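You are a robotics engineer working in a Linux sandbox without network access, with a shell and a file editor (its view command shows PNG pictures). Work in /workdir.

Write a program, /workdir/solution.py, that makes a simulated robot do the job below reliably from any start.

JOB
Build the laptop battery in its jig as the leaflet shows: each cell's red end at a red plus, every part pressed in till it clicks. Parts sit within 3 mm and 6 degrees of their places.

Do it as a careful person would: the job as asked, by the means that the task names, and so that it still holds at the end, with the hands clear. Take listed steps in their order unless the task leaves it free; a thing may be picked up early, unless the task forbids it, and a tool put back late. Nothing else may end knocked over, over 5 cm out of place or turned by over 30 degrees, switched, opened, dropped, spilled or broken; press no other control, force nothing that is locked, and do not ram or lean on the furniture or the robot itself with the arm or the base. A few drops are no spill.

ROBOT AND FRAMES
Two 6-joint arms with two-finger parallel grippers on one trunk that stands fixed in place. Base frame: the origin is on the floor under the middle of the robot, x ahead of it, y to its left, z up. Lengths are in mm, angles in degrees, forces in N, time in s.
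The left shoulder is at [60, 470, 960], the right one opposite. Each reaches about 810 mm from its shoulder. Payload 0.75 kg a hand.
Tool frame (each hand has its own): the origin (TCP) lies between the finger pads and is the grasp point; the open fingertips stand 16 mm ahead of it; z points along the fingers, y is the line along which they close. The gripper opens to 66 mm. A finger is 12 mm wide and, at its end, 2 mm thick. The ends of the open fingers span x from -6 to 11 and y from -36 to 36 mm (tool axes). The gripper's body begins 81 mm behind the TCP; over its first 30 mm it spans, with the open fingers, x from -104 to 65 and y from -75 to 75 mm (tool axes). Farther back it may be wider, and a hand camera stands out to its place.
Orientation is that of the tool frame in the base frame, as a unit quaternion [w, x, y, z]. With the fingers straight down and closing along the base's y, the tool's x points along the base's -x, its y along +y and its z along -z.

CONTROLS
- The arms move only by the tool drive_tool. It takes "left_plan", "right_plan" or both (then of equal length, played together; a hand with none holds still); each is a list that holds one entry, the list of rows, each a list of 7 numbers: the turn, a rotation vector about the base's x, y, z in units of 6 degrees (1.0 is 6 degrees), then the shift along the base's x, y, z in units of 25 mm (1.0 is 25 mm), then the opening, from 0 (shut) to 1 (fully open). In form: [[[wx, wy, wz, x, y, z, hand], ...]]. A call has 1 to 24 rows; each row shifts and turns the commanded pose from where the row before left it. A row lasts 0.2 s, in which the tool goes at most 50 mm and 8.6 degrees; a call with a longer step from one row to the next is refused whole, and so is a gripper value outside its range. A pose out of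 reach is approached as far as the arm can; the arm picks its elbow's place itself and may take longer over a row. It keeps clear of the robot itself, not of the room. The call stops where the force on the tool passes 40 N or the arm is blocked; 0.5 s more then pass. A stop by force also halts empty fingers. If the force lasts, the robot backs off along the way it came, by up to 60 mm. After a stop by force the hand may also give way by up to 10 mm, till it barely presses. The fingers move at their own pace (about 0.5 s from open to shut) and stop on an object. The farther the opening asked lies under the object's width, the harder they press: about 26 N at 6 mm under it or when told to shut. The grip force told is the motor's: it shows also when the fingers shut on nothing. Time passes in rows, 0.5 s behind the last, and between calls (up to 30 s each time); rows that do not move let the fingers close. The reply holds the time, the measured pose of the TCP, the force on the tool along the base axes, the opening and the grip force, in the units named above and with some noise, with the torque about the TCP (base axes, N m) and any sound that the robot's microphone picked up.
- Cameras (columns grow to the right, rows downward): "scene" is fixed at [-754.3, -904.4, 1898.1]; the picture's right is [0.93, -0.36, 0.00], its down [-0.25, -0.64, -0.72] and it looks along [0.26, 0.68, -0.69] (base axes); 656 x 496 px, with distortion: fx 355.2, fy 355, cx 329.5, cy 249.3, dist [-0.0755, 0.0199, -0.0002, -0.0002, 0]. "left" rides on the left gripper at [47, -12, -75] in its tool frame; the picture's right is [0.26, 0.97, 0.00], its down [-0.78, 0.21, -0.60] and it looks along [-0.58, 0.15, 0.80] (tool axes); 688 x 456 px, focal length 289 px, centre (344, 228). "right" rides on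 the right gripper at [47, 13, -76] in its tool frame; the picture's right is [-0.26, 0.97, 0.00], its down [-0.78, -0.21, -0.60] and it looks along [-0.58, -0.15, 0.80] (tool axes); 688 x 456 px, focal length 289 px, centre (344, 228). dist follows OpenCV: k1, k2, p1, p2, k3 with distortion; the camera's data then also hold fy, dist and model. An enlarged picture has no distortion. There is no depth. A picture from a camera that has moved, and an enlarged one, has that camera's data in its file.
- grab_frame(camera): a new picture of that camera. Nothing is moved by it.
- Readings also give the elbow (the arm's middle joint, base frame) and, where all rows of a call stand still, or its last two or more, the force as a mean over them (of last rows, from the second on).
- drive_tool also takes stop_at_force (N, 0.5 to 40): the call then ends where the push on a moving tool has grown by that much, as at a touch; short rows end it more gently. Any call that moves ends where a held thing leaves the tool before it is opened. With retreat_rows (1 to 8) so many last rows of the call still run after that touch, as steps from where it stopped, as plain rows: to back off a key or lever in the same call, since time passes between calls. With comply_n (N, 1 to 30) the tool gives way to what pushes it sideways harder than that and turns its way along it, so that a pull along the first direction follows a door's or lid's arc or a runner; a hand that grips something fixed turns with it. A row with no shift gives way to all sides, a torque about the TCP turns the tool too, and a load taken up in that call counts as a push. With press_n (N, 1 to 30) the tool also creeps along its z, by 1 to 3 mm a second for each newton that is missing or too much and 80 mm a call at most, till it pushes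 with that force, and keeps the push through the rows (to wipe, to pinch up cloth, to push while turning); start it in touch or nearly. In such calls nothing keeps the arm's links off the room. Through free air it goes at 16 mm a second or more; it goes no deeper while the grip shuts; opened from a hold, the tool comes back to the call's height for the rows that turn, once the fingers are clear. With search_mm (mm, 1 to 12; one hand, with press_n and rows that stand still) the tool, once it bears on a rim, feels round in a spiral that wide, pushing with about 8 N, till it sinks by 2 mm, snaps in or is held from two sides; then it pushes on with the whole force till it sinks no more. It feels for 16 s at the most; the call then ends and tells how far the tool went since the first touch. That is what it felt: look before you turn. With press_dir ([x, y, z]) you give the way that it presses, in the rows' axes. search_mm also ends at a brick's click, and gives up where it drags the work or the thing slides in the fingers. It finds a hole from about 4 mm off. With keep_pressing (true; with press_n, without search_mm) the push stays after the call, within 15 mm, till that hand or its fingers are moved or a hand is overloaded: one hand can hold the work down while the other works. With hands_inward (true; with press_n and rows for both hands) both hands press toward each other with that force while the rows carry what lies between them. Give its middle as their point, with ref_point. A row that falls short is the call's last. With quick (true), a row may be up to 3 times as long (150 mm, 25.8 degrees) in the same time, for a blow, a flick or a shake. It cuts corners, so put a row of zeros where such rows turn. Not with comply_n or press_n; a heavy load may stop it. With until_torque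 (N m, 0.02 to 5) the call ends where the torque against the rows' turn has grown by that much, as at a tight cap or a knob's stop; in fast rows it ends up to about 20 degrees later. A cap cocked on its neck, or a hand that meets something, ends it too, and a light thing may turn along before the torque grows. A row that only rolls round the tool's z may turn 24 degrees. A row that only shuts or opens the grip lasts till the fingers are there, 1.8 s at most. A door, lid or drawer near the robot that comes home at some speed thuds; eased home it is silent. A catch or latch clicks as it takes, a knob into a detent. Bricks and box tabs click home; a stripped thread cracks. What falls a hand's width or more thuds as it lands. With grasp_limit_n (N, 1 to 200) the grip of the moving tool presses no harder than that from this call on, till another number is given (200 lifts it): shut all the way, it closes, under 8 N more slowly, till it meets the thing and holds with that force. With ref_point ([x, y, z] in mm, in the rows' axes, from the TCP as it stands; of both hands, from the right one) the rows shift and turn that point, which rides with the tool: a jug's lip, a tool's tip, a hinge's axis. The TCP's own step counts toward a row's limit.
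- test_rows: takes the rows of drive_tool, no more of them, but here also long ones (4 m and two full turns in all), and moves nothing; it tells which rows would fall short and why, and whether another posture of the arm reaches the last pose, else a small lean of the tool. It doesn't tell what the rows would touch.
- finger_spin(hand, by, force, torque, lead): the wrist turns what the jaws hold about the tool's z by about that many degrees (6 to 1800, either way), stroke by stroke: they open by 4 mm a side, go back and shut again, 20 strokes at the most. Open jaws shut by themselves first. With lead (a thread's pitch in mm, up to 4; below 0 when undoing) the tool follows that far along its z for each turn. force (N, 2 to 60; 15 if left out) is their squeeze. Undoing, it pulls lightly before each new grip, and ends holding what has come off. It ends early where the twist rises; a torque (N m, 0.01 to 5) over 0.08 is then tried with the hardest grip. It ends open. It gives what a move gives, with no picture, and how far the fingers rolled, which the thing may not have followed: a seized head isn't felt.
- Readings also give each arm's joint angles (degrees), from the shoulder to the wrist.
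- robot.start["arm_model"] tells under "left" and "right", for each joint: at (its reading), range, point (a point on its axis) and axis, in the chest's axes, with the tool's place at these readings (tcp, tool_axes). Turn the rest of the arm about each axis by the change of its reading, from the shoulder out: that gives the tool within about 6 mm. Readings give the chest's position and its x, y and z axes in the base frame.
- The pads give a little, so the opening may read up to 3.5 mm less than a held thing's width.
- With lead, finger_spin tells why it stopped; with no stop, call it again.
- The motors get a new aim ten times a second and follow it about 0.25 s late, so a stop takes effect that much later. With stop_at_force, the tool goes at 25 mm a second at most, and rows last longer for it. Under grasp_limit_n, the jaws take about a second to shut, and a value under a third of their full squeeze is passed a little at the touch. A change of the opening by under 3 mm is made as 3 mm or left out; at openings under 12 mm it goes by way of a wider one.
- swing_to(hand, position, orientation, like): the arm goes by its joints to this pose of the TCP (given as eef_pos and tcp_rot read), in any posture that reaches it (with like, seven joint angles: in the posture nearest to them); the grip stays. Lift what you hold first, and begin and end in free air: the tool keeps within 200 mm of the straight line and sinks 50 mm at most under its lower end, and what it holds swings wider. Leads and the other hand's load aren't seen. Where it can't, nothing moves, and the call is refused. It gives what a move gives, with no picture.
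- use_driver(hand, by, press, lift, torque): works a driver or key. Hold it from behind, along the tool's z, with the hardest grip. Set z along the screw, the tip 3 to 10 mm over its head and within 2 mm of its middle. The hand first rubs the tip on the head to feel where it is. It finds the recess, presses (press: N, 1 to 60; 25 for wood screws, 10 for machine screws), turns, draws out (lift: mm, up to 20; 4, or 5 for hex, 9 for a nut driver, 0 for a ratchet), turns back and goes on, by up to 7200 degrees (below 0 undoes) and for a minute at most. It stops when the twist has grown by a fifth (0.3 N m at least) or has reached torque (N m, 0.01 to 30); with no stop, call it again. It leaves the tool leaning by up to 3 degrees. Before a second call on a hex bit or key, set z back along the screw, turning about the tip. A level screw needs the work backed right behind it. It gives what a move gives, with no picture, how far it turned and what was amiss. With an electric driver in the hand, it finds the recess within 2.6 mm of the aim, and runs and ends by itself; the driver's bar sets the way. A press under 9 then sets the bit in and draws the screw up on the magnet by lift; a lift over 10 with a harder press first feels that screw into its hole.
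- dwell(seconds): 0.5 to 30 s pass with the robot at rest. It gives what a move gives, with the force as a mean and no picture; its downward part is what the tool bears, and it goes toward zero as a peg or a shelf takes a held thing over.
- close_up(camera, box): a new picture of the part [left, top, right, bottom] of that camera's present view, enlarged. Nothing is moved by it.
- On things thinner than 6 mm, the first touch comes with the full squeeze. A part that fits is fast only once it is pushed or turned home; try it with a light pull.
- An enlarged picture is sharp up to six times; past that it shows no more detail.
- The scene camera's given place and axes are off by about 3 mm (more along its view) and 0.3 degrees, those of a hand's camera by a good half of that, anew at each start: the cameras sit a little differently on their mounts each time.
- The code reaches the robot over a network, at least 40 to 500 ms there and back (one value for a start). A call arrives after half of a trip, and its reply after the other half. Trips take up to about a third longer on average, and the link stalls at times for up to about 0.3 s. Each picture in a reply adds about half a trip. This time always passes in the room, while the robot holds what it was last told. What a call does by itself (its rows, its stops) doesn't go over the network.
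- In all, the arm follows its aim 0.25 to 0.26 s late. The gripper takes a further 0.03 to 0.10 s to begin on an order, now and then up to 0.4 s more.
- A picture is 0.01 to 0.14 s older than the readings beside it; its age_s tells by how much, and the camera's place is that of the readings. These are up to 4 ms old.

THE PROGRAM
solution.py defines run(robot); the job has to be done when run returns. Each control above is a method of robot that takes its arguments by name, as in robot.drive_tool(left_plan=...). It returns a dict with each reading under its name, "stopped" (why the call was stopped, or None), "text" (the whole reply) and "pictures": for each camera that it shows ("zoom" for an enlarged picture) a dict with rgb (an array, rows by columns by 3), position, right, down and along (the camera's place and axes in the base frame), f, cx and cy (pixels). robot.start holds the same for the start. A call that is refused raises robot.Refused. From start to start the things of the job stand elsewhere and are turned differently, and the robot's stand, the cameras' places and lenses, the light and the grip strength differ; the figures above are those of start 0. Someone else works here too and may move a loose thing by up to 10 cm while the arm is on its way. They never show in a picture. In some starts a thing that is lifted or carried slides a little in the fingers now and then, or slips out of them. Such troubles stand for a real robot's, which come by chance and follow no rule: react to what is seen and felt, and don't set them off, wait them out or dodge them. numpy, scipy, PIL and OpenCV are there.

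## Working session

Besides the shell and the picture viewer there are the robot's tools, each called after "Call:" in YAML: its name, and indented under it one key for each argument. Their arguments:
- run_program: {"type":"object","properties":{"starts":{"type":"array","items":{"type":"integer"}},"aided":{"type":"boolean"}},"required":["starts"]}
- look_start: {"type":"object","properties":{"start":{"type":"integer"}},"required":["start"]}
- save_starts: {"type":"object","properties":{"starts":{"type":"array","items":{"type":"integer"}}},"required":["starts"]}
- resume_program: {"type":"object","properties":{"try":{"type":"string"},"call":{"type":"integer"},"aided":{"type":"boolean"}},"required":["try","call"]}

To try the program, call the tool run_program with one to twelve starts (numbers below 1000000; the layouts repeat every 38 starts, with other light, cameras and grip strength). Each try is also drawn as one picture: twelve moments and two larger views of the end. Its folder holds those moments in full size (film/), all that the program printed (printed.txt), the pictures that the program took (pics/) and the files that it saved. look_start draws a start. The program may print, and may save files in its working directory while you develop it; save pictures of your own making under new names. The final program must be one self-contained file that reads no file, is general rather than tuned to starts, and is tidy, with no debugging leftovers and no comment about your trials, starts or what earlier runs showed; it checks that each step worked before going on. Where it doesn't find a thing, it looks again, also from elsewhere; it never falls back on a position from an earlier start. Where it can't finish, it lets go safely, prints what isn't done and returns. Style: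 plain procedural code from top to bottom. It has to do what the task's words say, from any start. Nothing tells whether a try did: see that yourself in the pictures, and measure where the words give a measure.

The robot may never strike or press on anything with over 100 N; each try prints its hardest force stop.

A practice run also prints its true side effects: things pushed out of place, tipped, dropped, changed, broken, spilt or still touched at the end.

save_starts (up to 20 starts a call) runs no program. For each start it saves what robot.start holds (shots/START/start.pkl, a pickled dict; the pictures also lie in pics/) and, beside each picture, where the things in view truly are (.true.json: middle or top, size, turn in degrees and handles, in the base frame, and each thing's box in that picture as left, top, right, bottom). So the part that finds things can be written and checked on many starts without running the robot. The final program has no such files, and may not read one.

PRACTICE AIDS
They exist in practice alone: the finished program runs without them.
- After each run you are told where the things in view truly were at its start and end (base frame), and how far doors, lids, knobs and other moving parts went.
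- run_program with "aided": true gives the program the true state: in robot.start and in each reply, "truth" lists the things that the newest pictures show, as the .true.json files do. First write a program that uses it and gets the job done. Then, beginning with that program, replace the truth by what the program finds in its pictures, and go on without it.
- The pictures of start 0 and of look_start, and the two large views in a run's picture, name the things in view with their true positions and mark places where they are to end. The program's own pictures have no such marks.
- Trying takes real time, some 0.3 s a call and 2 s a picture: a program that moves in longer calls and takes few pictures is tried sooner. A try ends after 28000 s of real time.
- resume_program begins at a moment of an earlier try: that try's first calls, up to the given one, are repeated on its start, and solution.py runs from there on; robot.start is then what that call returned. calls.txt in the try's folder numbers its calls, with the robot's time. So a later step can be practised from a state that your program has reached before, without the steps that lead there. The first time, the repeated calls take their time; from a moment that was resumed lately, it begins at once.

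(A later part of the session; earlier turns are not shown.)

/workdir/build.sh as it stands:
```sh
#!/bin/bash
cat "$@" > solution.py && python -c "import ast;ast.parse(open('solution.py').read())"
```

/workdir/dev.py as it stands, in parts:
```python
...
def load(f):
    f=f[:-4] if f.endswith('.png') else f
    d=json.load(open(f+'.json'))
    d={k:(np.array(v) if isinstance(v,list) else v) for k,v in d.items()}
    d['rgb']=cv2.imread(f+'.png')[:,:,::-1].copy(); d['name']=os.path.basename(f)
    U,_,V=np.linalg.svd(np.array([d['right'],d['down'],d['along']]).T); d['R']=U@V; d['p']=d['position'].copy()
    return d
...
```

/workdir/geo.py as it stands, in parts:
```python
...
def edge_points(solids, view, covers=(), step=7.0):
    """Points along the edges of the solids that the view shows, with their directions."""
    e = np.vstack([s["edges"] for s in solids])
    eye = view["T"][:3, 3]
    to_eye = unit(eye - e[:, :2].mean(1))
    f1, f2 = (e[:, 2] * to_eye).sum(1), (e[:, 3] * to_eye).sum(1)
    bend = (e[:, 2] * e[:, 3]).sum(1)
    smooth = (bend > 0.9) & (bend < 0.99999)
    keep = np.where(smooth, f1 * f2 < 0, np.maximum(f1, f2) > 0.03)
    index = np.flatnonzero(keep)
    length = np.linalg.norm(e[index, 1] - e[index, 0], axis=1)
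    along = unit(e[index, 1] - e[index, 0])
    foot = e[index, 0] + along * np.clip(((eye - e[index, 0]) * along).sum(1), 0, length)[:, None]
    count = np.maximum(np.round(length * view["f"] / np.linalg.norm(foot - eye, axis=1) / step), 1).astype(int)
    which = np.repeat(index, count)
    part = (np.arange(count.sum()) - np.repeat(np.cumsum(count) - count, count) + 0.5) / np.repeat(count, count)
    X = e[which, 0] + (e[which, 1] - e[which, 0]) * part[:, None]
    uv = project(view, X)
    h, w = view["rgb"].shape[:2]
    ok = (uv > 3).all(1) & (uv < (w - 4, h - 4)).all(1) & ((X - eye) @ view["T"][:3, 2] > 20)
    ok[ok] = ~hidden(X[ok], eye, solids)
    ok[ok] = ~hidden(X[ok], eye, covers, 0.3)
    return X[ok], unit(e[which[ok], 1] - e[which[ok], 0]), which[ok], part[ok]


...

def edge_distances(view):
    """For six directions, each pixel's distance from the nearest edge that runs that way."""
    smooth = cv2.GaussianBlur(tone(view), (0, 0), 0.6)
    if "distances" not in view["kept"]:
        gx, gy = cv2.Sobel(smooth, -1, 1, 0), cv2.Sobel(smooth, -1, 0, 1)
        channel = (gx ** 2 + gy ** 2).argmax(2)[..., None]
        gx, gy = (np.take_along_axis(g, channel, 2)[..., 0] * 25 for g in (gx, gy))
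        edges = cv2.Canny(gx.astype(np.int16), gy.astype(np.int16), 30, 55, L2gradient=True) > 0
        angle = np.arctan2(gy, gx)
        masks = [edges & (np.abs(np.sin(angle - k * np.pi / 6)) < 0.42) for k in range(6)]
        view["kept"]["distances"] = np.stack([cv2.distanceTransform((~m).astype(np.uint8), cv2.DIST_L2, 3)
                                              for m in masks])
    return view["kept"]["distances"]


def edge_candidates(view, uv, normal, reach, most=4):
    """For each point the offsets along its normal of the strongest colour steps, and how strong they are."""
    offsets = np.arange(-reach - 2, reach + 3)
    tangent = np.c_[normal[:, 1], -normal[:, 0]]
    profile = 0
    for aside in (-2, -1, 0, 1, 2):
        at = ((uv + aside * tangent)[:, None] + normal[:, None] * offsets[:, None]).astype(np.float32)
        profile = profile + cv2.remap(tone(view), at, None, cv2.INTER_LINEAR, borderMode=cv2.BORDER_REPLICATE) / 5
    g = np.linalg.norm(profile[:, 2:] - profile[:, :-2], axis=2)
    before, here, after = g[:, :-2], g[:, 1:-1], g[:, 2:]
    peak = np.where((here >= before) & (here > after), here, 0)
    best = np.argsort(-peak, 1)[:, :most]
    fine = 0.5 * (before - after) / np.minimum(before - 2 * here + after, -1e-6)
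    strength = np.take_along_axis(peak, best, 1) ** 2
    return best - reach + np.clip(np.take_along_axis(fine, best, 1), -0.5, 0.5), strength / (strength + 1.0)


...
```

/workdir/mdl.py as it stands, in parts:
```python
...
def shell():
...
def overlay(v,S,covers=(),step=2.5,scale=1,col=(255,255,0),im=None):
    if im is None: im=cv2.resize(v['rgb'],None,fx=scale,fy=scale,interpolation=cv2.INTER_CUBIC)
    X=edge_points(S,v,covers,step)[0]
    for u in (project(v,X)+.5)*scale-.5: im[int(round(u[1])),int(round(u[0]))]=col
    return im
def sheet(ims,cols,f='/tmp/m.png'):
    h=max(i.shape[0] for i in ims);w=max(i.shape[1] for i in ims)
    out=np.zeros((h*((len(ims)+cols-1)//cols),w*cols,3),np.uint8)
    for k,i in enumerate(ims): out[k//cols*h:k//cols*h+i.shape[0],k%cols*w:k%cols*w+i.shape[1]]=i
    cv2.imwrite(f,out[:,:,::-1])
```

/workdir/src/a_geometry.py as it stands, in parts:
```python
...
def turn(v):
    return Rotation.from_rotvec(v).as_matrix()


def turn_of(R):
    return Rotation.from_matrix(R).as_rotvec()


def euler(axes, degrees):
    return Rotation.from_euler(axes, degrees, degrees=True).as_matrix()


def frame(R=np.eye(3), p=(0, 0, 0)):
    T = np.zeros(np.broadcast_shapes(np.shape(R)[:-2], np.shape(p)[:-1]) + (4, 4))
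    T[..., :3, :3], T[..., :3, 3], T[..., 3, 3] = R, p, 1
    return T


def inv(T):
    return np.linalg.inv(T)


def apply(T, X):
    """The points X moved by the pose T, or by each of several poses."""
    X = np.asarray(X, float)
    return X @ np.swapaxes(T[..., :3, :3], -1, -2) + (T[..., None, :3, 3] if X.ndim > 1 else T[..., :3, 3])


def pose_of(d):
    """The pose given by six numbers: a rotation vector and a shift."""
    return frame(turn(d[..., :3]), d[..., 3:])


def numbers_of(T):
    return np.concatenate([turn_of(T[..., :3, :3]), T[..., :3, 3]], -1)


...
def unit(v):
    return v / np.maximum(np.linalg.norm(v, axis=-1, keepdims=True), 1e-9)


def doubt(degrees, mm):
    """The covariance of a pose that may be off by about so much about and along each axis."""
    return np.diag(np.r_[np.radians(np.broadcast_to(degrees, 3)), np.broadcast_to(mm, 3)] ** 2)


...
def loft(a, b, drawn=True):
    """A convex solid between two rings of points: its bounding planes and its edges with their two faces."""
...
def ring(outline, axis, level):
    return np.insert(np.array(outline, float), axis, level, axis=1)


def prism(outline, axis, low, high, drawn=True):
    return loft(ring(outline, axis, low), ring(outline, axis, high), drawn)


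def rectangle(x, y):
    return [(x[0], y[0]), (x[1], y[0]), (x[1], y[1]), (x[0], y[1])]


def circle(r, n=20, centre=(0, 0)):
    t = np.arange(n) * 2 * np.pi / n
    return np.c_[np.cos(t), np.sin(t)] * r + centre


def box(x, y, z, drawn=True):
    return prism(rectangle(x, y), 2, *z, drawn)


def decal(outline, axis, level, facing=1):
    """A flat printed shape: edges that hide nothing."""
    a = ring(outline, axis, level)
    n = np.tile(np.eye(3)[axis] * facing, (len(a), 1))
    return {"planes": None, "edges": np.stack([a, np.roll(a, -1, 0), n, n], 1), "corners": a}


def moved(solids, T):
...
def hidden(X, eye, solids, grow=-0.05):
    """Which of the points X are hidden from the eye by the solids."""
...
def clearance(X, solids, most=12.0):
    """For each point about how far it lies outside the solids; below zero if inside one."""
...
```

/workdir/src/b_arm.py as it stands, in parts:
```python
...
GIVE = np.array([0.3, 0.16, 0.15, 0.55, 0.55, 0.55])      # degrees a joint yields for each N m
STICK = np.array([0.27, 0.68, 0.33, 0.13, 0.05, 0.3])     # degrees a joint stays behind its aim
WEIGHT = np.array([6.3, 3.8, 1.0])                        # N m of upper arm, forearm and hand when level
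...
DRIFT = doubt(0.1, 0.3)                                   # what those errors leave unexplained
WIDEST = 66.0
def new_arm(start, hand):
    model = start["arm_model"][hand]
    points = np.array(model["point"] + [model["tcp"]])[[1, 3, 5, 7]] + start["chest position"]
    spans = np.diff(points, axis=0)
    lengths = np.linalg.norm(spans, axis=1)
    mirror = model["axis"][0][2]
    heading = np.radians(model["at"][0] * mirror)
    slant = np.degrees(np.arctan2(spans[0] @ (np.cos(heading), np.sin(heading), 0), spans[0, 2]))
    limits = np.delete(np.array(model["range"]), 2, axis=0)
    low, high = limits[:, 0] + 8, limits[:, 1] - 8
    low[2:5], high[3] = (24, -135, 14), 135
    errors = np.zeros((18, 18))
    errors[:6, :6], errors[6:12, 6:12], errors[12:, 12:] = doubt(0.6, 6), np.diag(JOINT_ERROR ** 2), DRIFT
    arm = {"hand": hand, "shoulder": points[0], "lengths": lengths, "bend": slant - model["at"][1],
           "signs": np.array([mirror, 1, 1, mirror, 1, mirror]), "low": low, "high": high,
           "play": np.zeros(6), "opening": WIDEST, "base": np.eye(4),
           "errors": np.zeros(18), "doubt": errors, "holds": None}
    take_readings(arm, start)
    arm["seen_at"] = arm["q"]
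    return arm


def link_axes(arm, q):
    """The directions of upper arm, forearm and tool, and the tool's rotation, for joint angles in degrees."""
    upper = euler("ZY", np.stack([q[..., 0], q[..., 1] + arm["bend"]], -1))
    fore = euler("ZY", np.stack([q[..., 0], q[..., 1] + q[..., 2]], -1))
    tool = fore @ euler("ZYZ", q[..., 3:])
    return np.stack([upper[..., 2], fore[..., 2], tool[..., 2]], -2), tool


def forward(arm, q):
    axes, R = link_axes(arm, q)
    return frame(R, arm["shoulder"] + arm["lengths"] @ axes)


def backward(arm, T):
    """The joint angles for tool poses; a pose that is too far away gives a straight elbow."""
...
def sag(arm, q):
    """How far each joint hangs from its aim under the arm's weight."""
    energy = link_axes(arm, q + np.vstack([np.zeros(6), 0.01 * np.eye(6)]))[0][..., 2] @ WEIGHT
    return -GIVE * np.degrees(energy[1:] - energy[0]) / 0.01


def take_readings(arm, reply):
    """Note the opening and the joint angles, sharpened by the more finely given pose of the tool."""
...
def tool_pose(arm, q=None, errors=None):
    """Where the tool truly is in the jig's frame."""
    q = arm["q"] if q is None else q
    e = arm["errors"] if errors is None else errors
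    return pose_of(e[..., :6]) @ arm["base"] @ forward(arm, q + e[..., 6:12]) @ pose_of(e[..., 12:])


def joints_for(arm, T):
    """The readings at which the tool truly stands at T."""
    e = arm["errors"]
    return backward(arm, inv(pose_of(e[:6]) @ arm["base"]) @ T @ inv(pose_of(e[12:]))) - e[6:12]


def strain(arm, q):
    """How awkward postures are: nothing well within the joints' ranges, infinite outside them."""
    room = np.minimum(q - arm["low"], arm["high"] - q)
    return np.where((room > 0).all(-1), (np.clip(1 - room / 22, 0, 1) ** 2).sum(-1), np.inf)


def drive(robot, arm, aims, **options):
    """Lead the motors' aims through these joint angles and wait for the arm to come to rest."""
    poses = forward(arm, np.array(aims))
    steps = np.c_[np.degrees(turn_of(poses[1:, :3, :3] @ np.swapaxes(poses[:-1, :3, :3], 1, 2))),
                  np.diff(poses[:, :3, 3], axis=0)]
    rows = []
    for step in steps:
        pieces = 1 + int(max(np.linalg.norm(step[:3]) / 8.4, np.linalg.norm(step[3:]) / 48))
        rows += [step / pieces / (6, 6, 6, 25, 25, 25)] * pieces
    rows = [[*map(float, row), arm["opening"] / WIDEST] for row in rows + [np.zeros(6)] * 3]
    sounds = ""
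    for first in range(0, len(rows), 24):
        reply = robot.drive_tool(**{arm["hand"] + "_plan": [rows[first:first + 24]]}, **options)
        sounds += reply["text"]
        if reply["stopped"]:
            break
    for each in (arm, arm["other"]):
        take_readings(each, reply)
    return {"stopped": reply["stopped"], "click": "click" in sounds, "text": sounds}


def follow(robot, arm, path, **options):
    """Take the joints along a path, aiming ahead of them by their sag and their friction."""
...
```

View /tmp/m.png

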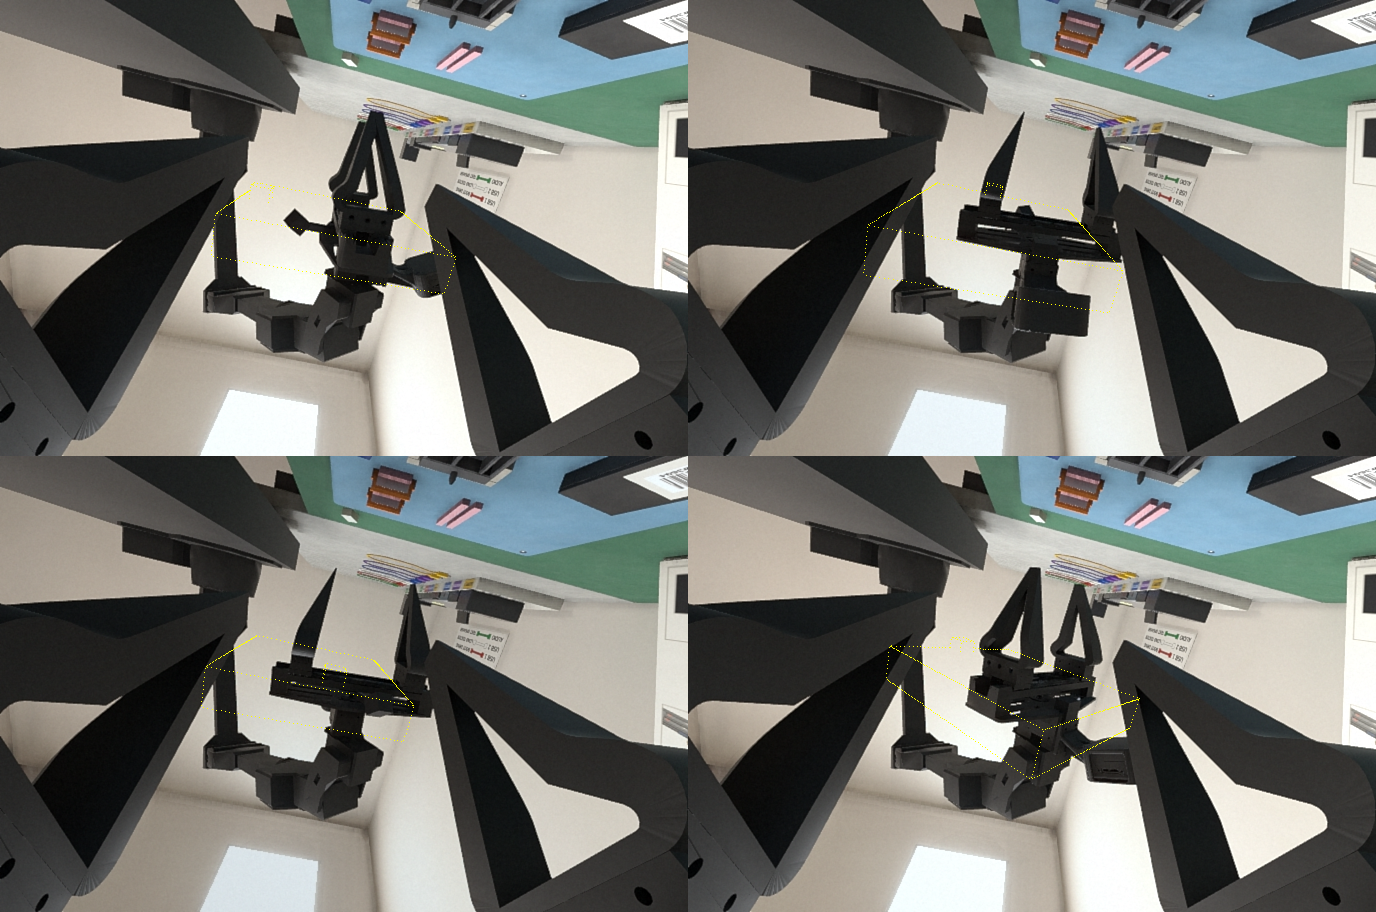

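```bash
cd /workdir && cat > src/c_models.py <<'E'


# ---------------------------------------------------------------- the jig, the parts and the hand

def shell_solids():
    solids = [box((-28, 28), (-117, 117), (-1, 3), False), box((28, 31), (-15.9, 15.9), (0, 8)),
              prism([(28, 0), (25, 0), (25, 11), (26, 12), (28, 12)], 1, -104.8, 104.8),
              prism([(46, 0), (42.8, 0), (42.8, 8), (44, 9), (46, 9)], 1, -15.9, 15.9)]
    a, b = 5.9, 1.6
    plus = np.array([(a, b), (b, b), (b, a), (-b, a), (-b, b), (-a, b),
                     (-a, -b), (-b, -b), (-b, -a), (b, -a), (b, -b), (a, -b)])
    for x, y, _ in PLUSES:
        solids += [decal(plus + (x, y), 2, 3), decal(rectangle((x - b, x + b), (y + 44 - a, y + 44 + a)), 2, 3)]
    for y in ((-104.8, -37.9), (-33.1, 33.1), (37.9, 104.8)):
        solids.append(prism([(-28, 0), (-25, 0), (-25, 11), (-26, 12), (-28, 12)], 1, *y))
        solids += [prism([(x, 3), (x + 3, 3), (x + 3, 11), (x + 2, 12), (x + 1, 12), (x, 11)], 1, *y) for x in (-6, 16)]
    for s in (-1, 1):
        solids += [box((-28, 28), (s * 104.8, s * 117), (0, 12)), box((19, 25), (s * 60.4, s * 64), (3, 11)),
                   prism([(s * 19, 0), (s * 15.9, 0), (s * 15.9, 8), (s * 17, 9), (s * 19, 9)], 0, 28, 46),
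                   prism(circle(2.7, 16, (0, s * 111)), 2, 12, 17)]
    return solids


def fixture_solids():
    """The board with the jig's corner blocks, the cells' cradles and the holders."""
    solids = [box((-105, 195), (-320, 320), (-8, 0))]
    for s in (-1, 1):
        solids += [box((-55, -25), (y + s * 2.5, y + s * 8.5), (0, 8)) for y in (-175, -225)]
        solids.append(box((45 + s * 3, 45 + s * 10), (-250, -170), (0, 6)))
        for t in (-1, 1):
            solids += [box((t * 10, t * 37), (s * 118.5, s * 127), (0, 8)),
                       box((t * 29.6, t * 37), (s * 95, s * 117.5), (0, 8))]
            solids += [box((x + s * 5.9, x + s * 11.3), (y + t * 20, y + t * 28), (0, 3))
                       for x in (-50, 0, 50) for y in (180, 270)]
    return solids


def finger_solids(width):
    """The two fingers in the tool's frame, with only those edges that stand out against the background."""
    solids = []
    for s in (-1, 1):
        tip = ring(rectangle((-0.3, 9.8), (width / 2, width / 2 + 1)), 2, TIP)
        root = ring(rectangle((-22.9, 23.2), (width / 2 + 6, width / 2 + 28.2)), 2, -50)
        wedge = loft(tip * (1, s, 1), root * (1, s, 1))
        wedge["edges"] = wedge["edges"][[0, 1, 2, 8, 11, 10]][[0, 1, 2, 3, 5]]
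        y = s * (width / 2 + 6), s * (width / 2 + 24)
        solids += [wedge, prism(circle(10.5, 10, (19.5, -52.9)), 1, *y, False), box((-25, 27), y, (-81, -50), False)]
    return solids


TIP = 15.45                                               # how far the fingertips stand ahead of the TCP
PLUSES = np.array([(x, y - 22, 3) for x in (-15.5, 6.5) for y in (-71, 0, 71)])
SHELL, FIXTURES = shell_solids(), fixture_solids()
TABLE = [box((-700, 700), (-900, 900), (-60, -8), False)]
BODY = [box((-28, 28), (-75, 75), (-120, -81), False), box((28, 66), (-28, 28), (-110, -69), False),
        box((-106, -28), (-40, 40), (-160, -88), False), box((-42, 42), (-42, 42), (-240, -120), False)]
E
sed -i 's/\[\[0, 1, 2, 8, 11, 10\]\]\[\[0, 1, 2, 3, 5\]\]/[[0, 1, 2, 8, 10]]/' src/c_models.py
python - <<'E'
import sys; sys.path.insert(0,'/workdir')
exec(open('/workdir/src/a_geometry.py').read()); exec(open('/workdir/src/c_models.py').read())
print(finger_solids(20)[3]['edges'][:,:2])
E
cat > src/d_vision.py <<'E'


# ---------------------------------------------------------------- fitting models to pictures

def project(view, X):
    d = apply(inv(view["T"]), X)
    return view["c"] + view["f"] * d[..., :2] / np.maximum(d[..., 2:], 1e-3)


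def rays(view, uv):
    uv = (np.asarray(uv, float) - view["c"]) / view["f"]
    return np.concatenate([uv, np.ones(uv.shape[:-1] + (1,))], -1) @ view["T"][:3, :3].T


def on_level(view, uv, z):
    d, eye = rays(view, uv), view["T"][:3, 3]
    return eye + d * ((z - eye[2]) / np.minimum(d[..., 2], -1e-3))[..., None]


def visible(view, X, solids=()):
    """Which points lie in the picture, hidden neither by the solids nor by what covers the view."""
    uv, eye = project(view, X), view["T"][:3, 3]
    ok = (uv > 3).all(1) & (uv < 2 * view["c"] - 4).all(1) & ((X - eye) @ view["T"][:3, 2] > 20)
    ok[ok] = ~hidden(X[ok], eye, view["covers"], 0.3)
    ok[ok] = ~hidden(X[ok], eye, solids)
    return ok


def edge_points(solids, view, step):
    """Points along the edges of the solids that the view shows, with their directions."""
    e = np.vstack([s["edges"] for s in solids])
    eye = view["T"][:3, 3]
    to_eye = unit(eye - e[:, :2].mean(1))
    f1, f2 = (e[:, 2] * to_eye).sum(1), (e[:, 3] * to_eye).sum(1)
    bend = (e[:, 2] * e[:, 3]).sum(1)
    e = e[np.where((bend > 0.9) & (bend < 0.99999), f1 * f2 < 0, np.maximum(f1, f2) > 0.03)]
    span = e[:, 1] - e[:, 0]
    length, along = np.linalg.norm(span, axis=1), unit(span)
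    foot = e[:, 0] + along * np.clip(((eye - e[:, 0]) * along).sum(1), 0, length)[:, None]
    count = np.clip(np.round(length * view["f"] / np.linalg.norm(foot - eye, axis=1) / step), 1, 80).astype(int)
    which = np.repeat(np.arange(len(e)), count)
    share = (np.arange(count.sum()) - (np.cumsum(count) - count)[which] + 0.5) / count[which]
    X = e[which, 0] + span[which] * share[:, None]
    ok = visible(view, X, solids)
    return X[ok], along[which[ok]]


def edge_normals(view, X, along):
    uv = project(view, X)
    t = unit(project(view, X + 0.1 * along) - uv)
    return uv, np.c_[-t[:, 1], t[:, 0]]


def edge_distances(view):
    """For six directions, each pixel's distance from the nearest edge that runs that way."""
    if "distances" not in view["kept"]:
        smooth = cv2.GaussianBlur(view["tone"], (0, 0), 0.6)
        gx, gy = cv2.Sobel(smooth, -1, 1, 0), cv2.Sobel(smooth, -1, 0, 1)
        channel = (gx ** 2 + gy ** 2).argmax(2)[..., None]
        gx, gy = (np.take_along_axis(g, channel, 2)[..., 0] * 25 for g in (gx, gy))
        edges = cv2.Canny(gx.astype(np.int16), gy.astype(np.int16), 30, 55, L2gradient=True) > 0
        angle = np.arctan2(gy, gx)
        masks = [edges & (np.abs(np.sin(angle - k * np.pi / 6)) < 0.42) for k in range(6)]
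        view["kept"]["distances"] = np.stack([cv2.distanceTransform((~m).astype(np.uint8), cv2.DIST_L2, 3)
                                              for m in masks]).clip(0, 99).astype(np.float16)
    return view["kept"]["distances"]


def edge_candidates(view, uv, normal, reach, most=4):
    """For each point the offsets along its normal of the strongest colour steps, and how strong they are."""
    offsets = np.arange(-reach - 2, reach + 3)
    tangent = np.c_[normal[:, 1], -normal[:, 0]]
    profile = 0
    for aside in (-2, -1, 0, 1, 2):
        at = ((uv + aside * tangent)[:, None] + normal[:, None] * offsets[:, None]).astype(np.float32)
        profile = profile + cv2.remap(view["tone"], at, None, cv2.INTER_LINEAR, borderMode=cv2.BORDER_REPLICATE) / 5
    g = np.linalg.norm(profile[:, 2:] - profile[:, :-2], axis=2)
    before, here, after = g[:, :-2], g[:, 1:-1], g[:, 2:]
    peak = np.where((here >= before) & (here > after), here, 0)
    best = np.argsort(-peak, 1)[:, :most]
    fine = 0.5 * (before - after) / np.minimum(before - 2 * here + after, -1e-6)
    strength = np.take_along_axis(peak, best, 1) ** 2
    return best - reach + np.clip(np.take_along_axis(fine, best, 1), -0.5, 0.5), strength / (strength + 1.0)


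def scatter_search(solids, views, cov, tries):
    """Of many small moves drawn at random, the one that lays the solids' edges best on the pictures' edges."""
    rng = np.random.default_rng(0)
    spread = np.linalg.cholesky(cov).T
    parents, sets = np.zeros((1, 6)), []

    def pixels(view, X, d):
        P = apply((inv(view["T"]) @ pose_of(d)), X).astype(np.float32)
        return P[..., :2] * (np.float32(view["f"]) / np.maximum(P[..., 2:], 1)) + view["c"].astype(np.float32)

    for view in views:
        X, along = edge_points(solids, view, 6.0)
        pick = rng.permutation(len(X))[:300 // len(views)]
        if len(pick) > 8:
            normal = edge_normals(view, X[pick], along[pick])[1]
            way = np.round(np.arctan2(normal[:, 1], normal[:, 0]) * 6 / np.pi).astype(int) % 6
            sway = np.linalg.norm(pixels(view, X[pick], spread) - pixels(view, X[pick], parents), axis=0).mean()
            sets.append((view, X[pick], way, edge_distances(view), sway))
    for share in (1.0, 0.4, 0.18, 0.08) if sets else ():
        draws = parents[rng.integers(len(parents), size=tries)] + rng.normal(size=(tries, 6)) * share
        draws[:len(parents)] = parents
        score = -0.004 * (draws ** 2).sum(1)
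        for view, X, way, distance, sway in sets:
            uv = np.round(pixels(view, X, draws @ spread)).astype(np.int32)
            h, w = distance.shape[1:]
            inside = (uv >= 0).all(2) & (uv[..., 0] < w) & (uv[..., 1] < h)
            miss = distance[way, uv[..., 1].clip(0, h - 1), uv[..., 0].clip(0, w - 1)].astype(np.float32)
            width = max(1.2, 0.3 * share * sway)
            score += np.where(inside, 1 / (1 + (miss / width) ** 2), 0.2).mean(1) / len(sets)
        parents = draws[np.argsort(-score)[:max(3, int(40 * share))]]
    return parents[0] @ spread


def seen_in(view, T):
    """The same view, told in the frame T."""
    back = inv(T)
    return {**view, "T": back @ view["T"], "covers": moved(view["covers"], back)}


def fit(solids, views, T, cov, tries=800):
    """Fit a model's pose to the pictures, starting from T, which is in doubt by cov in the model's own frame.

    Tells the pose, its covariance, the share of the visible edges that were found and how many points were tried."""
    views = [seen_in(view, T) for view in views]
    d = scatter_search(solids, views, cov, tries) if tries else np.zeros(6)
    prior = np.linalg.inv(cov)
    share, seen, A = 0.0, 0, prior
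    for reach, widths in ((7, (3, 2.5, 2)), (5, (2, 1.5, 1.2)), (3, (1.2, 1, 0.9, 0.9))):
        placed, rows = moved(solids, pose_of(d)), []
        for view in views:
            X, along = edge_points(placed, view, 5.0)
            if len(X):
                uv, normal = edge_normals(view, X, along)
                G = np.stack([((project(view, X + 0.01 * e) - uv) * normal).sum(1) / 0.01 for e in np.eye(3)], 1)
                rows.append((np.c_[np.cross(X - d[3:], G), G], *edge_candidates(view, uv, normal, reach)))
        if not rows:
            break
        J, offset, strength = (np.vstack(part) for part in zip(*rows))
        step = np.zeros(6)
        for width in widths:
            weight = strength * np.exp(-0.5 * ((offset - (J @ step)[:, None]) / width) ** 2)
            weight /= weight.sum(1, keepdims=True) + 0.1
            A = 0.15 * (J.T * weight.sum(1)) @ J + prior
            step = np.linalg.solve(A, 0.15 * J.T @ (weight * offset).sum(1) - prior @ d)
        d = np.r_[turn_of(turn(step[:3]) @ turn(d[:3])), d[3:] + step[3:]]
        close = np.abs(offset - (J @ step)[:, None]) < 1.2
        share, seen = float(((strength * close).max(1) > 0.15).mean()), len(J)
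    return {"T": T @ pose_of(d), "cov": np.linalg.inv(A), "share": share, "seen": seen, "surprise": d @ prior @ d}
E
```

```text
[[[ -0.3   10.    15.45]
  [  9.8   10.    15.45]]

 [[  9.8   10.    15.45]
  [  9.8   11.    15.45]]

 [[  9.8   11.    15.45]
  [ -0.3   11.    15.45]]

 [[ -0.3   10.    15.45]
  [-22.9   16.   -50.  ]]

 [[  9.8   11.    15.45]
  [ 23.2   38.2  -50.  ]]]
```

```bash
cd /workdir && wc -l src/*.py && tail -5 src/d_vision.py && tail -8 src/c_models.py
```

```text
  158 src/a_geometry.py
  153 src/b_arm.py
   56 src/c_models.py
  153 src/d_vision.py
  520 total
            step = np.linalg.solve(A, 0.15 * J.T @ (weight * offset).sum(1) - prior @ d)
        d = np.r_[turn_of(turn(step[:3]) @ turn(d[:3])), d[3:] + step[3:]]
        close = np.abs(offset - (J @ step)[:, None]) < 1.2
        share, seen = float(((strength * close).max(1) > 0.15).mean()), len(J)
    return {"T": T @ pose_of(d), "cov": np.linalg.inv(A), "share": share, "seen": seen, "surprise": d @ prior @ d}


TIP = 15.45                                               # how far the fingertips stand ahead of the TCP
PLUSES = np.array([(x, y - 22, 3) for x in (-15.5, 6.5) for y in (-71, 0, 71)])
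SHELL, FIXTURES = shell_solids(), fixture_solids()
TABLE = [box((-700, 700), (-900, 900), (-60, -8), False)]
BODY = [box((-28, 28), (-75, 75), (-120, -81), False), box((28, 66), (-28, 28), (-110, -69), False),
        box((-106, -28), (-40, 40), (-160, -88), False), box((-42, 42), (-42, 42), (-240, -120), False)]
```

```bash
cd /workdir && cat > t15.py <<'E'
# where is the robot's own stand? draw a guessed box into scene and hand pictures
from mdl import *
import pickle
ims=[]
for s,c in ((0,'scene'),(5,'scene'),(0,'right'),(1,'right')):
    st=pickle.load(open(f'shots/{s}/start.pkl','rb')); p=st['pictures'][c]; v=view(p)
    if c=='scene':
        K=np.array([[p['f'],0,p['cx']],[0,p.get('fy',p['f']),p['cy']],[0,0,1]]); v['rgb']=cv2.undistort(np.ascontiguousarray(p['rgb']),K,np.array(p['dist'],float))
    ims.append(overlay(v,[box((-130,130),(-580,580),(830,870))],step=4))
sheet(ims,2)
E
python t15.py
```

```text
(no output)
```

View /tmp/m.png

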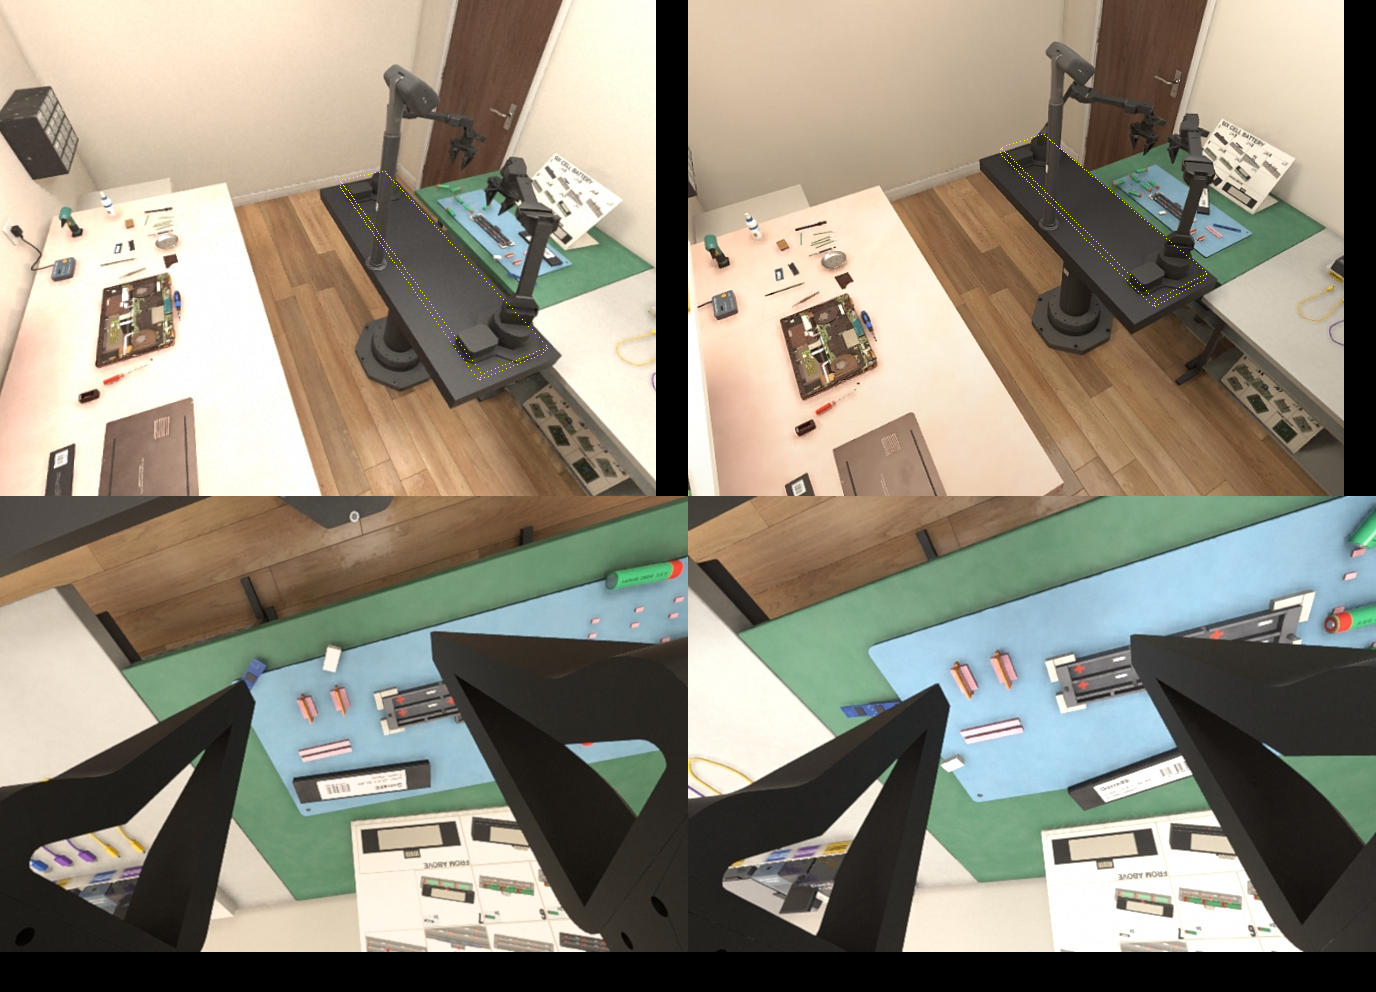

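```bash
cd /workdir && cat >> src/c_models.py <<'E'
STAND = [box((-250, 145), (-640, 640), (790, 885), False), box((0, 135), (400, 540), (880, 1010), False),
         box((0, 135), (-540, -400), (880, 1010), False), box((700, 900), (-900, 900), (700, 1060), False)]
E
cat >> src/a_geometry.py <<'E'


def skin(solids, step):
    """Points about a step apart on the edges and the side faces of the solids."""
    points = []
    for s in solids:
        a, b = np.split(s["corners"], 2)
        for p, q, r, t in zip(a, np.roll(a, -1, 0), b, np.roll(b, -1, 0)):
            for u in np.linspace(0, 1, 2 + int(np.linalg.norm(r - p) / step)):
                start, end = p + u * (r - p), q + u * (t - q)
                points.append(np.linspace(start, end, 1 + int(np.linalg.norm(end - start) / step), endpoint=False))
    return np.vstack(points)
E
cat >> src/b_arm.py <<'E'


def swing(robot, arm, q, ways, trim):
    """Set the motors' aims outright, for joints that arrive from the sides given by ways."""
    arm["play"] = STICK * ways + trim
    aim = q - sag(arm, q) + arm["play"]
    T = forward(arm, aim)
    reply = robot.swing_to(hand=arm["hand"], position=T[:3, 3].tolist(),
                           orientation=np.roll(Rotation.from_matrix(T[:3, :3]).as_quat(), 1).tolist(),
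                           like=np.insert(aim * arm["signs"], 2, 0).tolist())
    return outcome_of(arm, [reply])


def set_fingers(robot, arm, opening):
    arm["opening"] = float(np.clip(opening, 0, WIDEST))
    rows = [[0, 0, 0, 0, 0, 0, arm["opening"] / WIDEST]] * 4
    return outcome_of(arm, [robot.drive_tool(**{arm["hand"] + "_plan": [rows]})])
E
python - <<'E'
s=open('/workdir/src/b_arm.py').read()
s=s.replace('''    sounds = ""
    for first in range(0, len(rows), 24):
        reply = robot.drive_tool(**{arm["hand"] + "_plan": [rows[first:first + 24]]}, **options)
        sounds += reply["text"]
        if reply["stopped"]:
            break
    for each in (arm, arm["other"]):
        take_readings(each, reply)
    return {"stopped": reply["stopped"], "click": "click" in sounds, "text": sounds}
''','''    replies = []
    while rows and not (replies and replies[-1]["stopped"]):
        replies.append(robot.drive_tool(**{arm["hand"] + "_plan": [rows[:24]]}, **options))
        rows = rows[24:]
    return outcome_of(arm, replies)
''')
s=s.replace('''def drive(robot''','''def outcome_of(arm, replies):
    for each in (arm, arm["other"]):
        take_readings(each, replies[-1])
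    text = " ".join(reply["text"] for reply in replies)
    return {"stopped": replies[-1]["stopped"], "click": "click" in text, "text": text}


def drive(robot''')
s=s.replace("STICK = np.array([0.27, 0.68, 0.33, 0.13, 0.05, 0.3]) ","STICK = np.array([0.31, 0.8, 0.42, 0.13, 0.08, 0.3])  ")
s=s.replace('''doubt(0.6, 6), np.diag''','''doubt((0.6, 0.6, 8), (60, 60, 6)), np.diag''')
s=s.replace('''"base": np.eye(4),''','''"base": frame(p=(-420, 0, -748)),''')
open('/workdir/src/b_arm.py','w').write(s)
E
cat > src/e_look.py <<'E'


# ---------------------------------------------------------------- getting about

DOWN = euler("Y", 180)


def placed(parts):
    return [solid for part in parts for solid in moved(KINDS[part["kind"]]["solids"], part["T"])]


def load_solids(arm):
    """What the hand holds, in the tool's frame."""
    return moved(KINDS[arm["holds"]["kind"]]["solids"], arm["grasp"]) if arm["holds"] else []


def link_solids(arm, q):
    """The upper arm and the forearm."""
    T = pose_of(arm["errors"][:6]) @ arm["base"]
    axes = link_axes(arm, q + arm["errors"][6:12])[0][:2]
    joints = arm["shoulder"] + np.cumsum(np.vstack([np.zeros(3), axes * arm["lengths"][:2, None]]), 0)
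    side = unit(np.cross(*axes))
    rings = [circle(55, 4) @ (side, np.cross(side, axis)) for axis in axes]
    return moved([loft(a + r, b + r, False) for a, b, r in zip(joints, joints[1:], rings)], T)


def arm_solids(arm):
    hand = finger_solids(arm["width"]) + BODY + load_solids(arm)
    return moved(hand, tool_pose(arm)) + link_solids(arm, arm["q"])


def lying(arm):
    """The parts whose places are known and that are in no hand."""
    return [part for part in arm["parts"] if part is not arm["holds"] and part is not arm["other"]["holds"]]


def surroundings(arm):
    """All that the hand must keep clear of."""
    stand = moved(STAND, pose_of(arm["errors"][:6]) @ arm["base"])
    return TABLE + FIXTURES + SHELL + placed(lying(arm)) + stand + arm_solids(arm["other"])


def hand_points(arm):
    return np.vstack([skin(finger_solids(arm["width"]) + load_solids(arm), 9), skin(BODY, 24)])


def travel(robot, arm, goal):
    """Go through free air to the joint angles goal, by a raised way if the direct one is not clear."""
    start, points, around = arm["q"], hand_points(arm), surroundings(arm)
    ends = clearance(apply(tool_pose(arm, np.array([start, goal])), points), around, 25).min(1)
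    best = None
    for lift in (0, 3, 6, 10, 15, 22, 30):
        up = np.array([0, -lift, 0, 0, 0, 0])
        corners = np.array([start, start + up, goal + up, goal])
        path = np.vstack([np.linspace(a, b, 2 + int(np.abs(b - a) @ (9, 9, 8, 4, 4, 4) / 36))[1:]
                          for a, b in zip(corners, corners[1:]) if np.any(a != b)] or [goal])
        poses = tool_pose(arm, path)
        room = clearance(apply(poses, points), around, 25).min(1)
        from_ends = np.linalg.norm(poses[:, None, :3, 3] - tool_pose(arm, corners[[0, 3]])[:, :3, 3], axis=2)
        lack = (np.minimum((ends - 1 + 0.15 * from_ends).min(1), 22) - room).max()
        if best is None or lack < best[0]:
            best = lack, path
        if lack <= 0:
            break
    return follow(robot, arm, best[1])


def park(robot, arm):
    side = np.sign(arm["shoulder"][1])
    goal = backward(arm, frame(DOWN, arm["shoulder"] + (260, 20 * side, 20)))
    if np.abs(arm["q"] - goal)[:3].max() > 6:
        goal[5] = arm["q"][5].clip(-90, 90)
        travel(robot, arm, goal)


# ---------------------------------------------------------------- looking

def camera_pose(arm, q=None, errors=None):
    return tool_pose(arm, q, errors) @ arm["mount"]


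def view_of(picture, T, covers):
    tone = cv2.GaussianBlur(np.sqrt(picture["rgb"].astype(np.float32) + 8), (0, 0), 0.6)
    return {"rgb": picture["rgb"], "tone": tone, "f": picture["f"], "c": np.array([picture["cx"], picture["cy"]]),
            "T": T, "covers": covers, "kept": {}}


def measure_mount(arm, picture):
    """Find from the fingers in a picture how the camera truly sits on the hand."""
    u, _, v = np.linalg.svd(np.array([picture["right"], picture["down"], picture["along"]]).T)
    given = inv(forward(arm, arm["q"])) @ frame(u @ v, picture["position"])
    fingers = moved(finger_solids(arm["width"]), inv(given))
    found = fit(fingers, [view_of(picture, np.eye(4), [])], np.eye(4), doubt(0.15, 1.8))
    arm["mount"] = given @ inv(found["T"])
    arm["lens"] = {"f": picture["f"], "c": np.array([picture["cx"], picture["cy"]])}
    return found["share"] > 0.6


def take_view(robot, arm):
    """A new picture from the hand's camera, placed where the arm believes the camera to be."""
    reply = robot.grab_frame(camera=arm["hand"])
    outcome_of(arm, [reply])
    keep = np.exp(-np.abs(arm["q"] - arm["seen_at"]).sum() / 50)
    fading = np.r_[np.ones(12), np.full(6, keep)]
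    arm["errors"], arm["doubt"] = arm["errors"] * fading, arm["doubt"] * np.outer(fading, fading)
    arm["doubt"][12:, 12:] += (1.02 - keep ** 2) * DRIFT
    arm["seen_at"] = arm["q"]
    return placed_view(arm, view_of(reply["pictures"][arm["hand"]], None, []))


def placed_view(arm, view):
    own = moved(finger_solids(arm["width"]) + load_solids(arm), tool_pose(arm))
    return {**view, "T": camera_pose(arm), "covers": own + arm_solids(arm["other"]), "q": arm["q"]}


def sway(arm):
    """How each of the arm's errors moves the scene before its camera."""
    others = camera_pose(arm, errors=arm["errors"] + 1e-4 * np.eye(18))
    return numbers_of(camera_pose(arm) @ inv(others)).T / 1e-4


def learn(arm, found):
    """Correct the arm's errors by where a picture shows the jig."""
    truly = inv(found["T"]) @ camera_pose(arm)
    before, P = arm["errors"], arm["doubt"]
    for _ in range(3):
        H = sway(arm)
        C = H @ P @ H.T
        K = P @ H.T @ np.linalg.inv(C)
        arm["errors"] = before + K @ (numbers_of(camera_pose(arm) @ inv(truly)) + H @ (arm["errors"] - before))
    arm["doubt"] = P - K @ (C - found["cov"]) @ K.T


def look(robot, arm):
    """Take a picture and sharpen the arm's knowledge of its place by the jig and the board in it."""
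    view = take_view(robot, arm)
    H = sway(arm)
    cov = H @ arm["doubt"] @ H.T
    covered = {**view, "covers": view["covers"] + placed(lying(arm))}
    found = fit(SHELL + FIXTURES, [covered], np.eye(4), cov, 800 if cov[3:, 3:].trace() > 4 else 0)
    trace("look", arm, view, found)
    if found["seen"] > 40 and found["share"] > 0.5 and found["surprise"] < 45:
        learn(arm, found)
    return placed_view(arm, view)


def find_jig(arm, view):
    """The first fix, from the six red pluses in the shell. Tells whether it was found."""
    r, g, b = np.moveaxis(view["rgb"].astype(float), 2, 0)
    _, _, stats, centres = cv2.connectedComponentsWithStats(((r > 1.6 * g + 10) & (r > 1.6 * b + 10)).astype(np.uint8))
    spots = on_level(view, centres[(stats[:, 4] > 5) & (stats[:, 4] < 400)], 3)
    guesses = {}
    for a in spots:
        for c in spots:
            d = c - a
            if abs(np.linalg.norm(d) - 71) < 11 and d[1] > abs(d[0]):
                R = euler("Z", np.degrees(np.arctan2(-d[0], d[1])))
                for plus in PLUSES:
                    T = frame(R, a - R @ plus)
                    miss = np.linalg.norm(apply(T, PLUSES)[:, None] - spots, axis=2).min(1)
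                    guesses[tuple(np.round(T[:2, 3] / 12))] = (np.clip(1 - miss / 12, 0, 1).sum(), T)
    best = sorted((guess for guess in guesses.values() if guess[0] > 2.5), key=lambda guess: -guess[0])[:3]
    fits = [fit(SHELL + FIXTURES, [view], T, doubt((3, 3, 1.5), (2, 3, 9)), 2500) for _, T in best]
    found = max(fits, key=lambda f: f["share"], default=None)
    trace("jig", arm, view, found)
    if not found or found["share"] < 0.55 or found["seen"] < 200:
        return False
    learn(arm, found)
    return True


def look_pose(arm, points, distances, avoid=(), leans=(0, 18, 36)):
    """Joint angles near the present ones from which the camera sees these points well, or None.

    The line of sight keeps away from those of the views in avoid."""
    points = np.array(points, float).reshape(-1, 3)
    middle = points.mean(0)
    ways = [(way, lean) for lean in leans for way in range(0, 360 if lean else 1, 45)]
    tilts = turn(np.array([np.radians(lean) * euler("Z", way)[0] for way, lean in ways]))
    R = (tilts[:, None] @ euler("Z", np.arange(0, 360, 20)[:, None]) @ DOWN).reshape(-1, 3, 3)
    eye = {**arm["lens"], "T": arm["mount"]}
    aims = unit(rays(eye, eye["c"] * [(1, 0.3), (1, 0.5)]))
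    T = np.concatenate([frame(R, middle - R @ (arm["mount"][:3, 3] + far * aim)) for far in distances for aim in aims])
    q = joints_for(arm, T)
    sight = unit(middle - apply(T, arm["mount"][:3, 3]))
    cost = strain(arm, q) + np.abs(q - arm["q"]) @ (1, 1, 1, 0.6, 0.6, 0.5) / 200 + 2 * (1 + sight[:, 2])
    cost += np.repeat(np.arange(len(distances)), 2 * len(R)) * 0.4
    for view in avoid:
        apart = np.degrees(np.arccos(np.clip(sight @ unit(middle - view["T"][:3, 3]), -1, 1)))
        cost += 3 * np.clip(1 - apart / 32, 0, 1)
    T, q, cost = (a[np.isfinite(cost)] for a in (T, q, cost))
    if not len(q):
        return None
    eye["covers"] = finger_solids(arm["width"]) + load_solids(arm)
    rough = (points[None] + np.vstack([np.eye(3)[:2], -np.eye(3)[:2]])[:, None] * 7).reshape(-1, 3)
    cost += 6 * (1 - visible(eye, apply(inv(T), rough).reshape(-1, 3)).reshape(len(T), -1).mean(1))
    hand, around, other = hand_points(arm), surroundings(arm), arm_solids(arm["other"])
    for i in np.argsort(cost)[:150]:
        blocked = hidden(points, apply(T[i], arm["mount"][:3, 3]), other).mean()
        if blocked < 0.3 and clearance(apply(T[i], hand), around, 20).min() > 16:
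            return q[i]
    return None


def look_at(robot, arm, points, distances, avoid=(), leans=(0, 18, 36)):
    q = look_pose(arm, points, distances, avoid, leans)
    if q is None:
        return None
    travel(robot, arm, q)
    return look(robot, arm)


def get_bearings(robot, arm):
    """Find the jig, and learn the arm's errors from views of it from several sides."""
    for x, y in ((0, 0), (0, 110), (0, -110), (60, 0), (-60, 0), (60, 150), (60, -150), (-60, 150), (-60, -150)):
        q = look_pose(arm, PLUSES + (x, y, 0), (300, 260), leans=(0, 15))
        if q is not None:
            travel(robot, arm, q)
            if find_jig(arm, take_view(robot, arm)):
                break
    else:
        return []
    views = []
    for y, far in ((0, 230), (60, 180), (-60, 180), (0, 190)):
        view = look_at(robot, arm, PLUSES * (1, 0.5, 1) + (0, y, 0), (far, far + 50), views[-2:])
        views += [view] if view else []
    return views
E
cat > x4.py <<'E'
import pickle,time
KINDS={}
LOG=[]
def trace(tag,arm,view,found):
    if found: print(tag,arm['hand'],np.round(arm['q']),'share %.2f seen %d surprise %.1f'%(found['share'],found['seen'],found['surprise']),np.round(numbers_of(found['T'])*np.r_[[57.3]*3,1,1,1],2))
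def keep(tag,arm,v):
    if v: LOG.append((tag,arm['hand'],{k:v[k] for k in('rgb','f','c','T','covers','q')}))
def run(robot):
    np.set_printoptions(suppress=True,precision=2,linewidth=200)
    s=robot.start; A={h:new_arm(s,h) for h in('left','right')}; parts=[]
    A['left']['other'],A['right']['other']=A['right'],A['left']
    truth={}
    def note(r):
        for t in r.get('truth',[]):
            if isinstance(t,dict): truth[(t['name'],tuple(t['centre']))]=t
    note(s); g=robot.grab_frame
    for h in A: A[h]['parts']=parts; print(measure_mount(A[h],s['pictures'][h]),numbers_of(A[h]['mount']))
    for h in A: park(robot,A[h])
    note(g(camera='scene'))
    O=np.array([t['centre'] for t in truth.values() if t['name']=='battery shell'][0])-[9,0,10]
    for h,sg in(('right',-1),('left',1)):
        arm=A[h]; t0=time.process_time()
        for v in get_bearings(robot,arm): keep('cal',arm,v)
        print('errors',arm['errors'][:6],arm['errors'][6:12],np.sqrt(np.diag(arm['doubt']))[6:12],'cpu',time.process_time()-t0)
        for x,y in((-70,120),(-70,300),(60,330),(60,150),(190,170),(190,0)):
            keep('survey',arm,look_at(robot,arm,[(x+a,sg*y+b,5) for a in(-60,0,60) for b in(-90,0,90)],(300,340)))
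        for t in truth.values():
            P=np.array(t['centre'])-O
            if P[1]*sg>0 and t['name'] in('controller board','battery connector','battery lid','contact plate','battery cell'):
                L=t['size'][0]/2; d=euler('Z',t['yaw'])[:,0]*L; vs=[]
                for i in range(2 if t['name']=='battery cell' else 3):
                    v=look_at(robot,arm,[P-d,P,P+d],(135+L*.6,170+L*.6),vs); keep((t['name'],P,t),arm,v); vs+=[v] if v else []
        park(robot,arm)
        print('errors',arm['errors'][:6],arm['errors'][6:12],np.sqrt(np.diag(arm['doubt']))[6:12],'cpu',time.process_time()-t0)
    pickle.dump((O,list(truth.values()),LOG),open('log.pkl','wb'))
E
./build.sh src/a_geometry.py src/b_arm.py src/c_models.py src/d_vision.py src/e_look.py x4.py
python - <<'E'
import pickle,time,numpy as np
exec(open('/workdir/solution.py').read())
np.set_printoptions(suppress=True,precision=2,linewidth=200)
for k in (0,3,7):
    s=pickle.load(open(f'/workdir/shots/{k}/start.pkl','rb')); A={h:new_arm(s,h) for h in('left','right')}
    A['left']['other'],A['right']['other']=A['right'],A['left']
    for h in A: A[h]['parts']=[]; t=time.time(); print(measure_mount(A[h],s['pictures'][h]),numbers_of(A[h]['mount']),time.time()-t)
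    for h in A:
        arm=A[h]; t=time.time(); print(find_jig(arm,placed_view(arm,view_of(s['pictures'][h],None,[]))),arm['errors'][:12],time.time()-t)
        t=time.time(); print(look_pose(arm,PLUSES,(300,260)),time.time()-t,len(hand_points(arm)))
E
```

```text
True [ -0.54  -0.42   1.26  50.64 -11.89 -77.85] 0.1044607162475586
True [ -0.45  -0.58   1.76  47.54  14.3  -76.8 ] 0.07857632637023926
jig left [-28.  -1.  99.  -0.  83. -28.] share 0.54 seen 1100 surprise 16.6 [  2.32  -1.93  -3.14  50.1  111.61 -12.34]
False [0. 0. 0. 0. 0. 0. 0. 0. 0. 0. 0. 0.] 0.8473317623138428
[-44.46  33.69  61.62 -13.38  72.33 -41.77] 0.02576732635498047 752
jig right [62. 23. 63.  0. 96. 61.] share 0.76 seen 776 surprise 2.0 [-1.74 -1.79  1.15 56.32 64.7   0.93]
True [  0.     0.    -0.01 -43.64 -75.38  -0.21  -0.11  -0.11  -0.09   2.31  -0.35   0.43] 0.5654299259185791
[53.65 38.19 53.49 -4.97 71.15 52.8 ] 0.02480316162109375 752
True [ -0.54  -0.42   1.26  46.76 -13.44 -75.7 ] 0.08394384384155273
True [ -0.45  -0.58   1.76  45.55  11.92 -73.76] 0.08578372001647949
jig left [-52.  19.  75.  -0.  88. -52.] share 0.81 seen 1033 surprise 0.5 [  -0.83    1.73   -1.05  -17.18 -130.82    0.1 ]
True [ -0.    -0.     0.    -2.75 119.87   0.12   0.46  -0.12  -0.05   1.84  -0.14  -0.54] 0.5868945121765137
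[-49.2   36.12  67.19 -31.32  52.4  -74.87] 0.02057170867919922 752
jig right [40.  4. 87.  0. 90. 40.] share 0.81 seen 1293 surprise 6.8 [  5.15   2.73  -2.34 -21.83 -99.76   7.54]
True [ -0.01  -0.     0.02   0.53 136.86   0.27   0.56   0.19   0.18  -5.35   0.7   -0.55] 0.8836605548858643
[39.99 23.41 73.54  5.7  81.81 42.19] 0.052297353744506836 752
True [ -0.55  -0.42   1.26  48.53 -11.44 -77.15] 0.07487726211547852
True [ -0.45  -0.58   1.76  47.01  13.42 -76.24] 0.07920670509338379
False [0. 0. 0. 0. 0. 0. 0. 0. 0. 0. 0. 0.] 0.01117396354675293
[-44.75  33.38  61.95 -13.32  72.25 -42.05] 0.02431201934814453 752
jig right [ 62.  27.  55.   0. 100.  62.] share 0.88 seen 1352 surprise 1.0 [  1.29  -1.98   3.   -50.95  39.11   1.96]
True [ -0.     0.    -0.04  59.99 -27.85   2.38  -0.48  -0.02   0.18   0.99   1.68   0.63] 0.8545176982879639
[48.27 40.34 49.52 16.92 87.81 64.99] 0.029646635055541992 752
```

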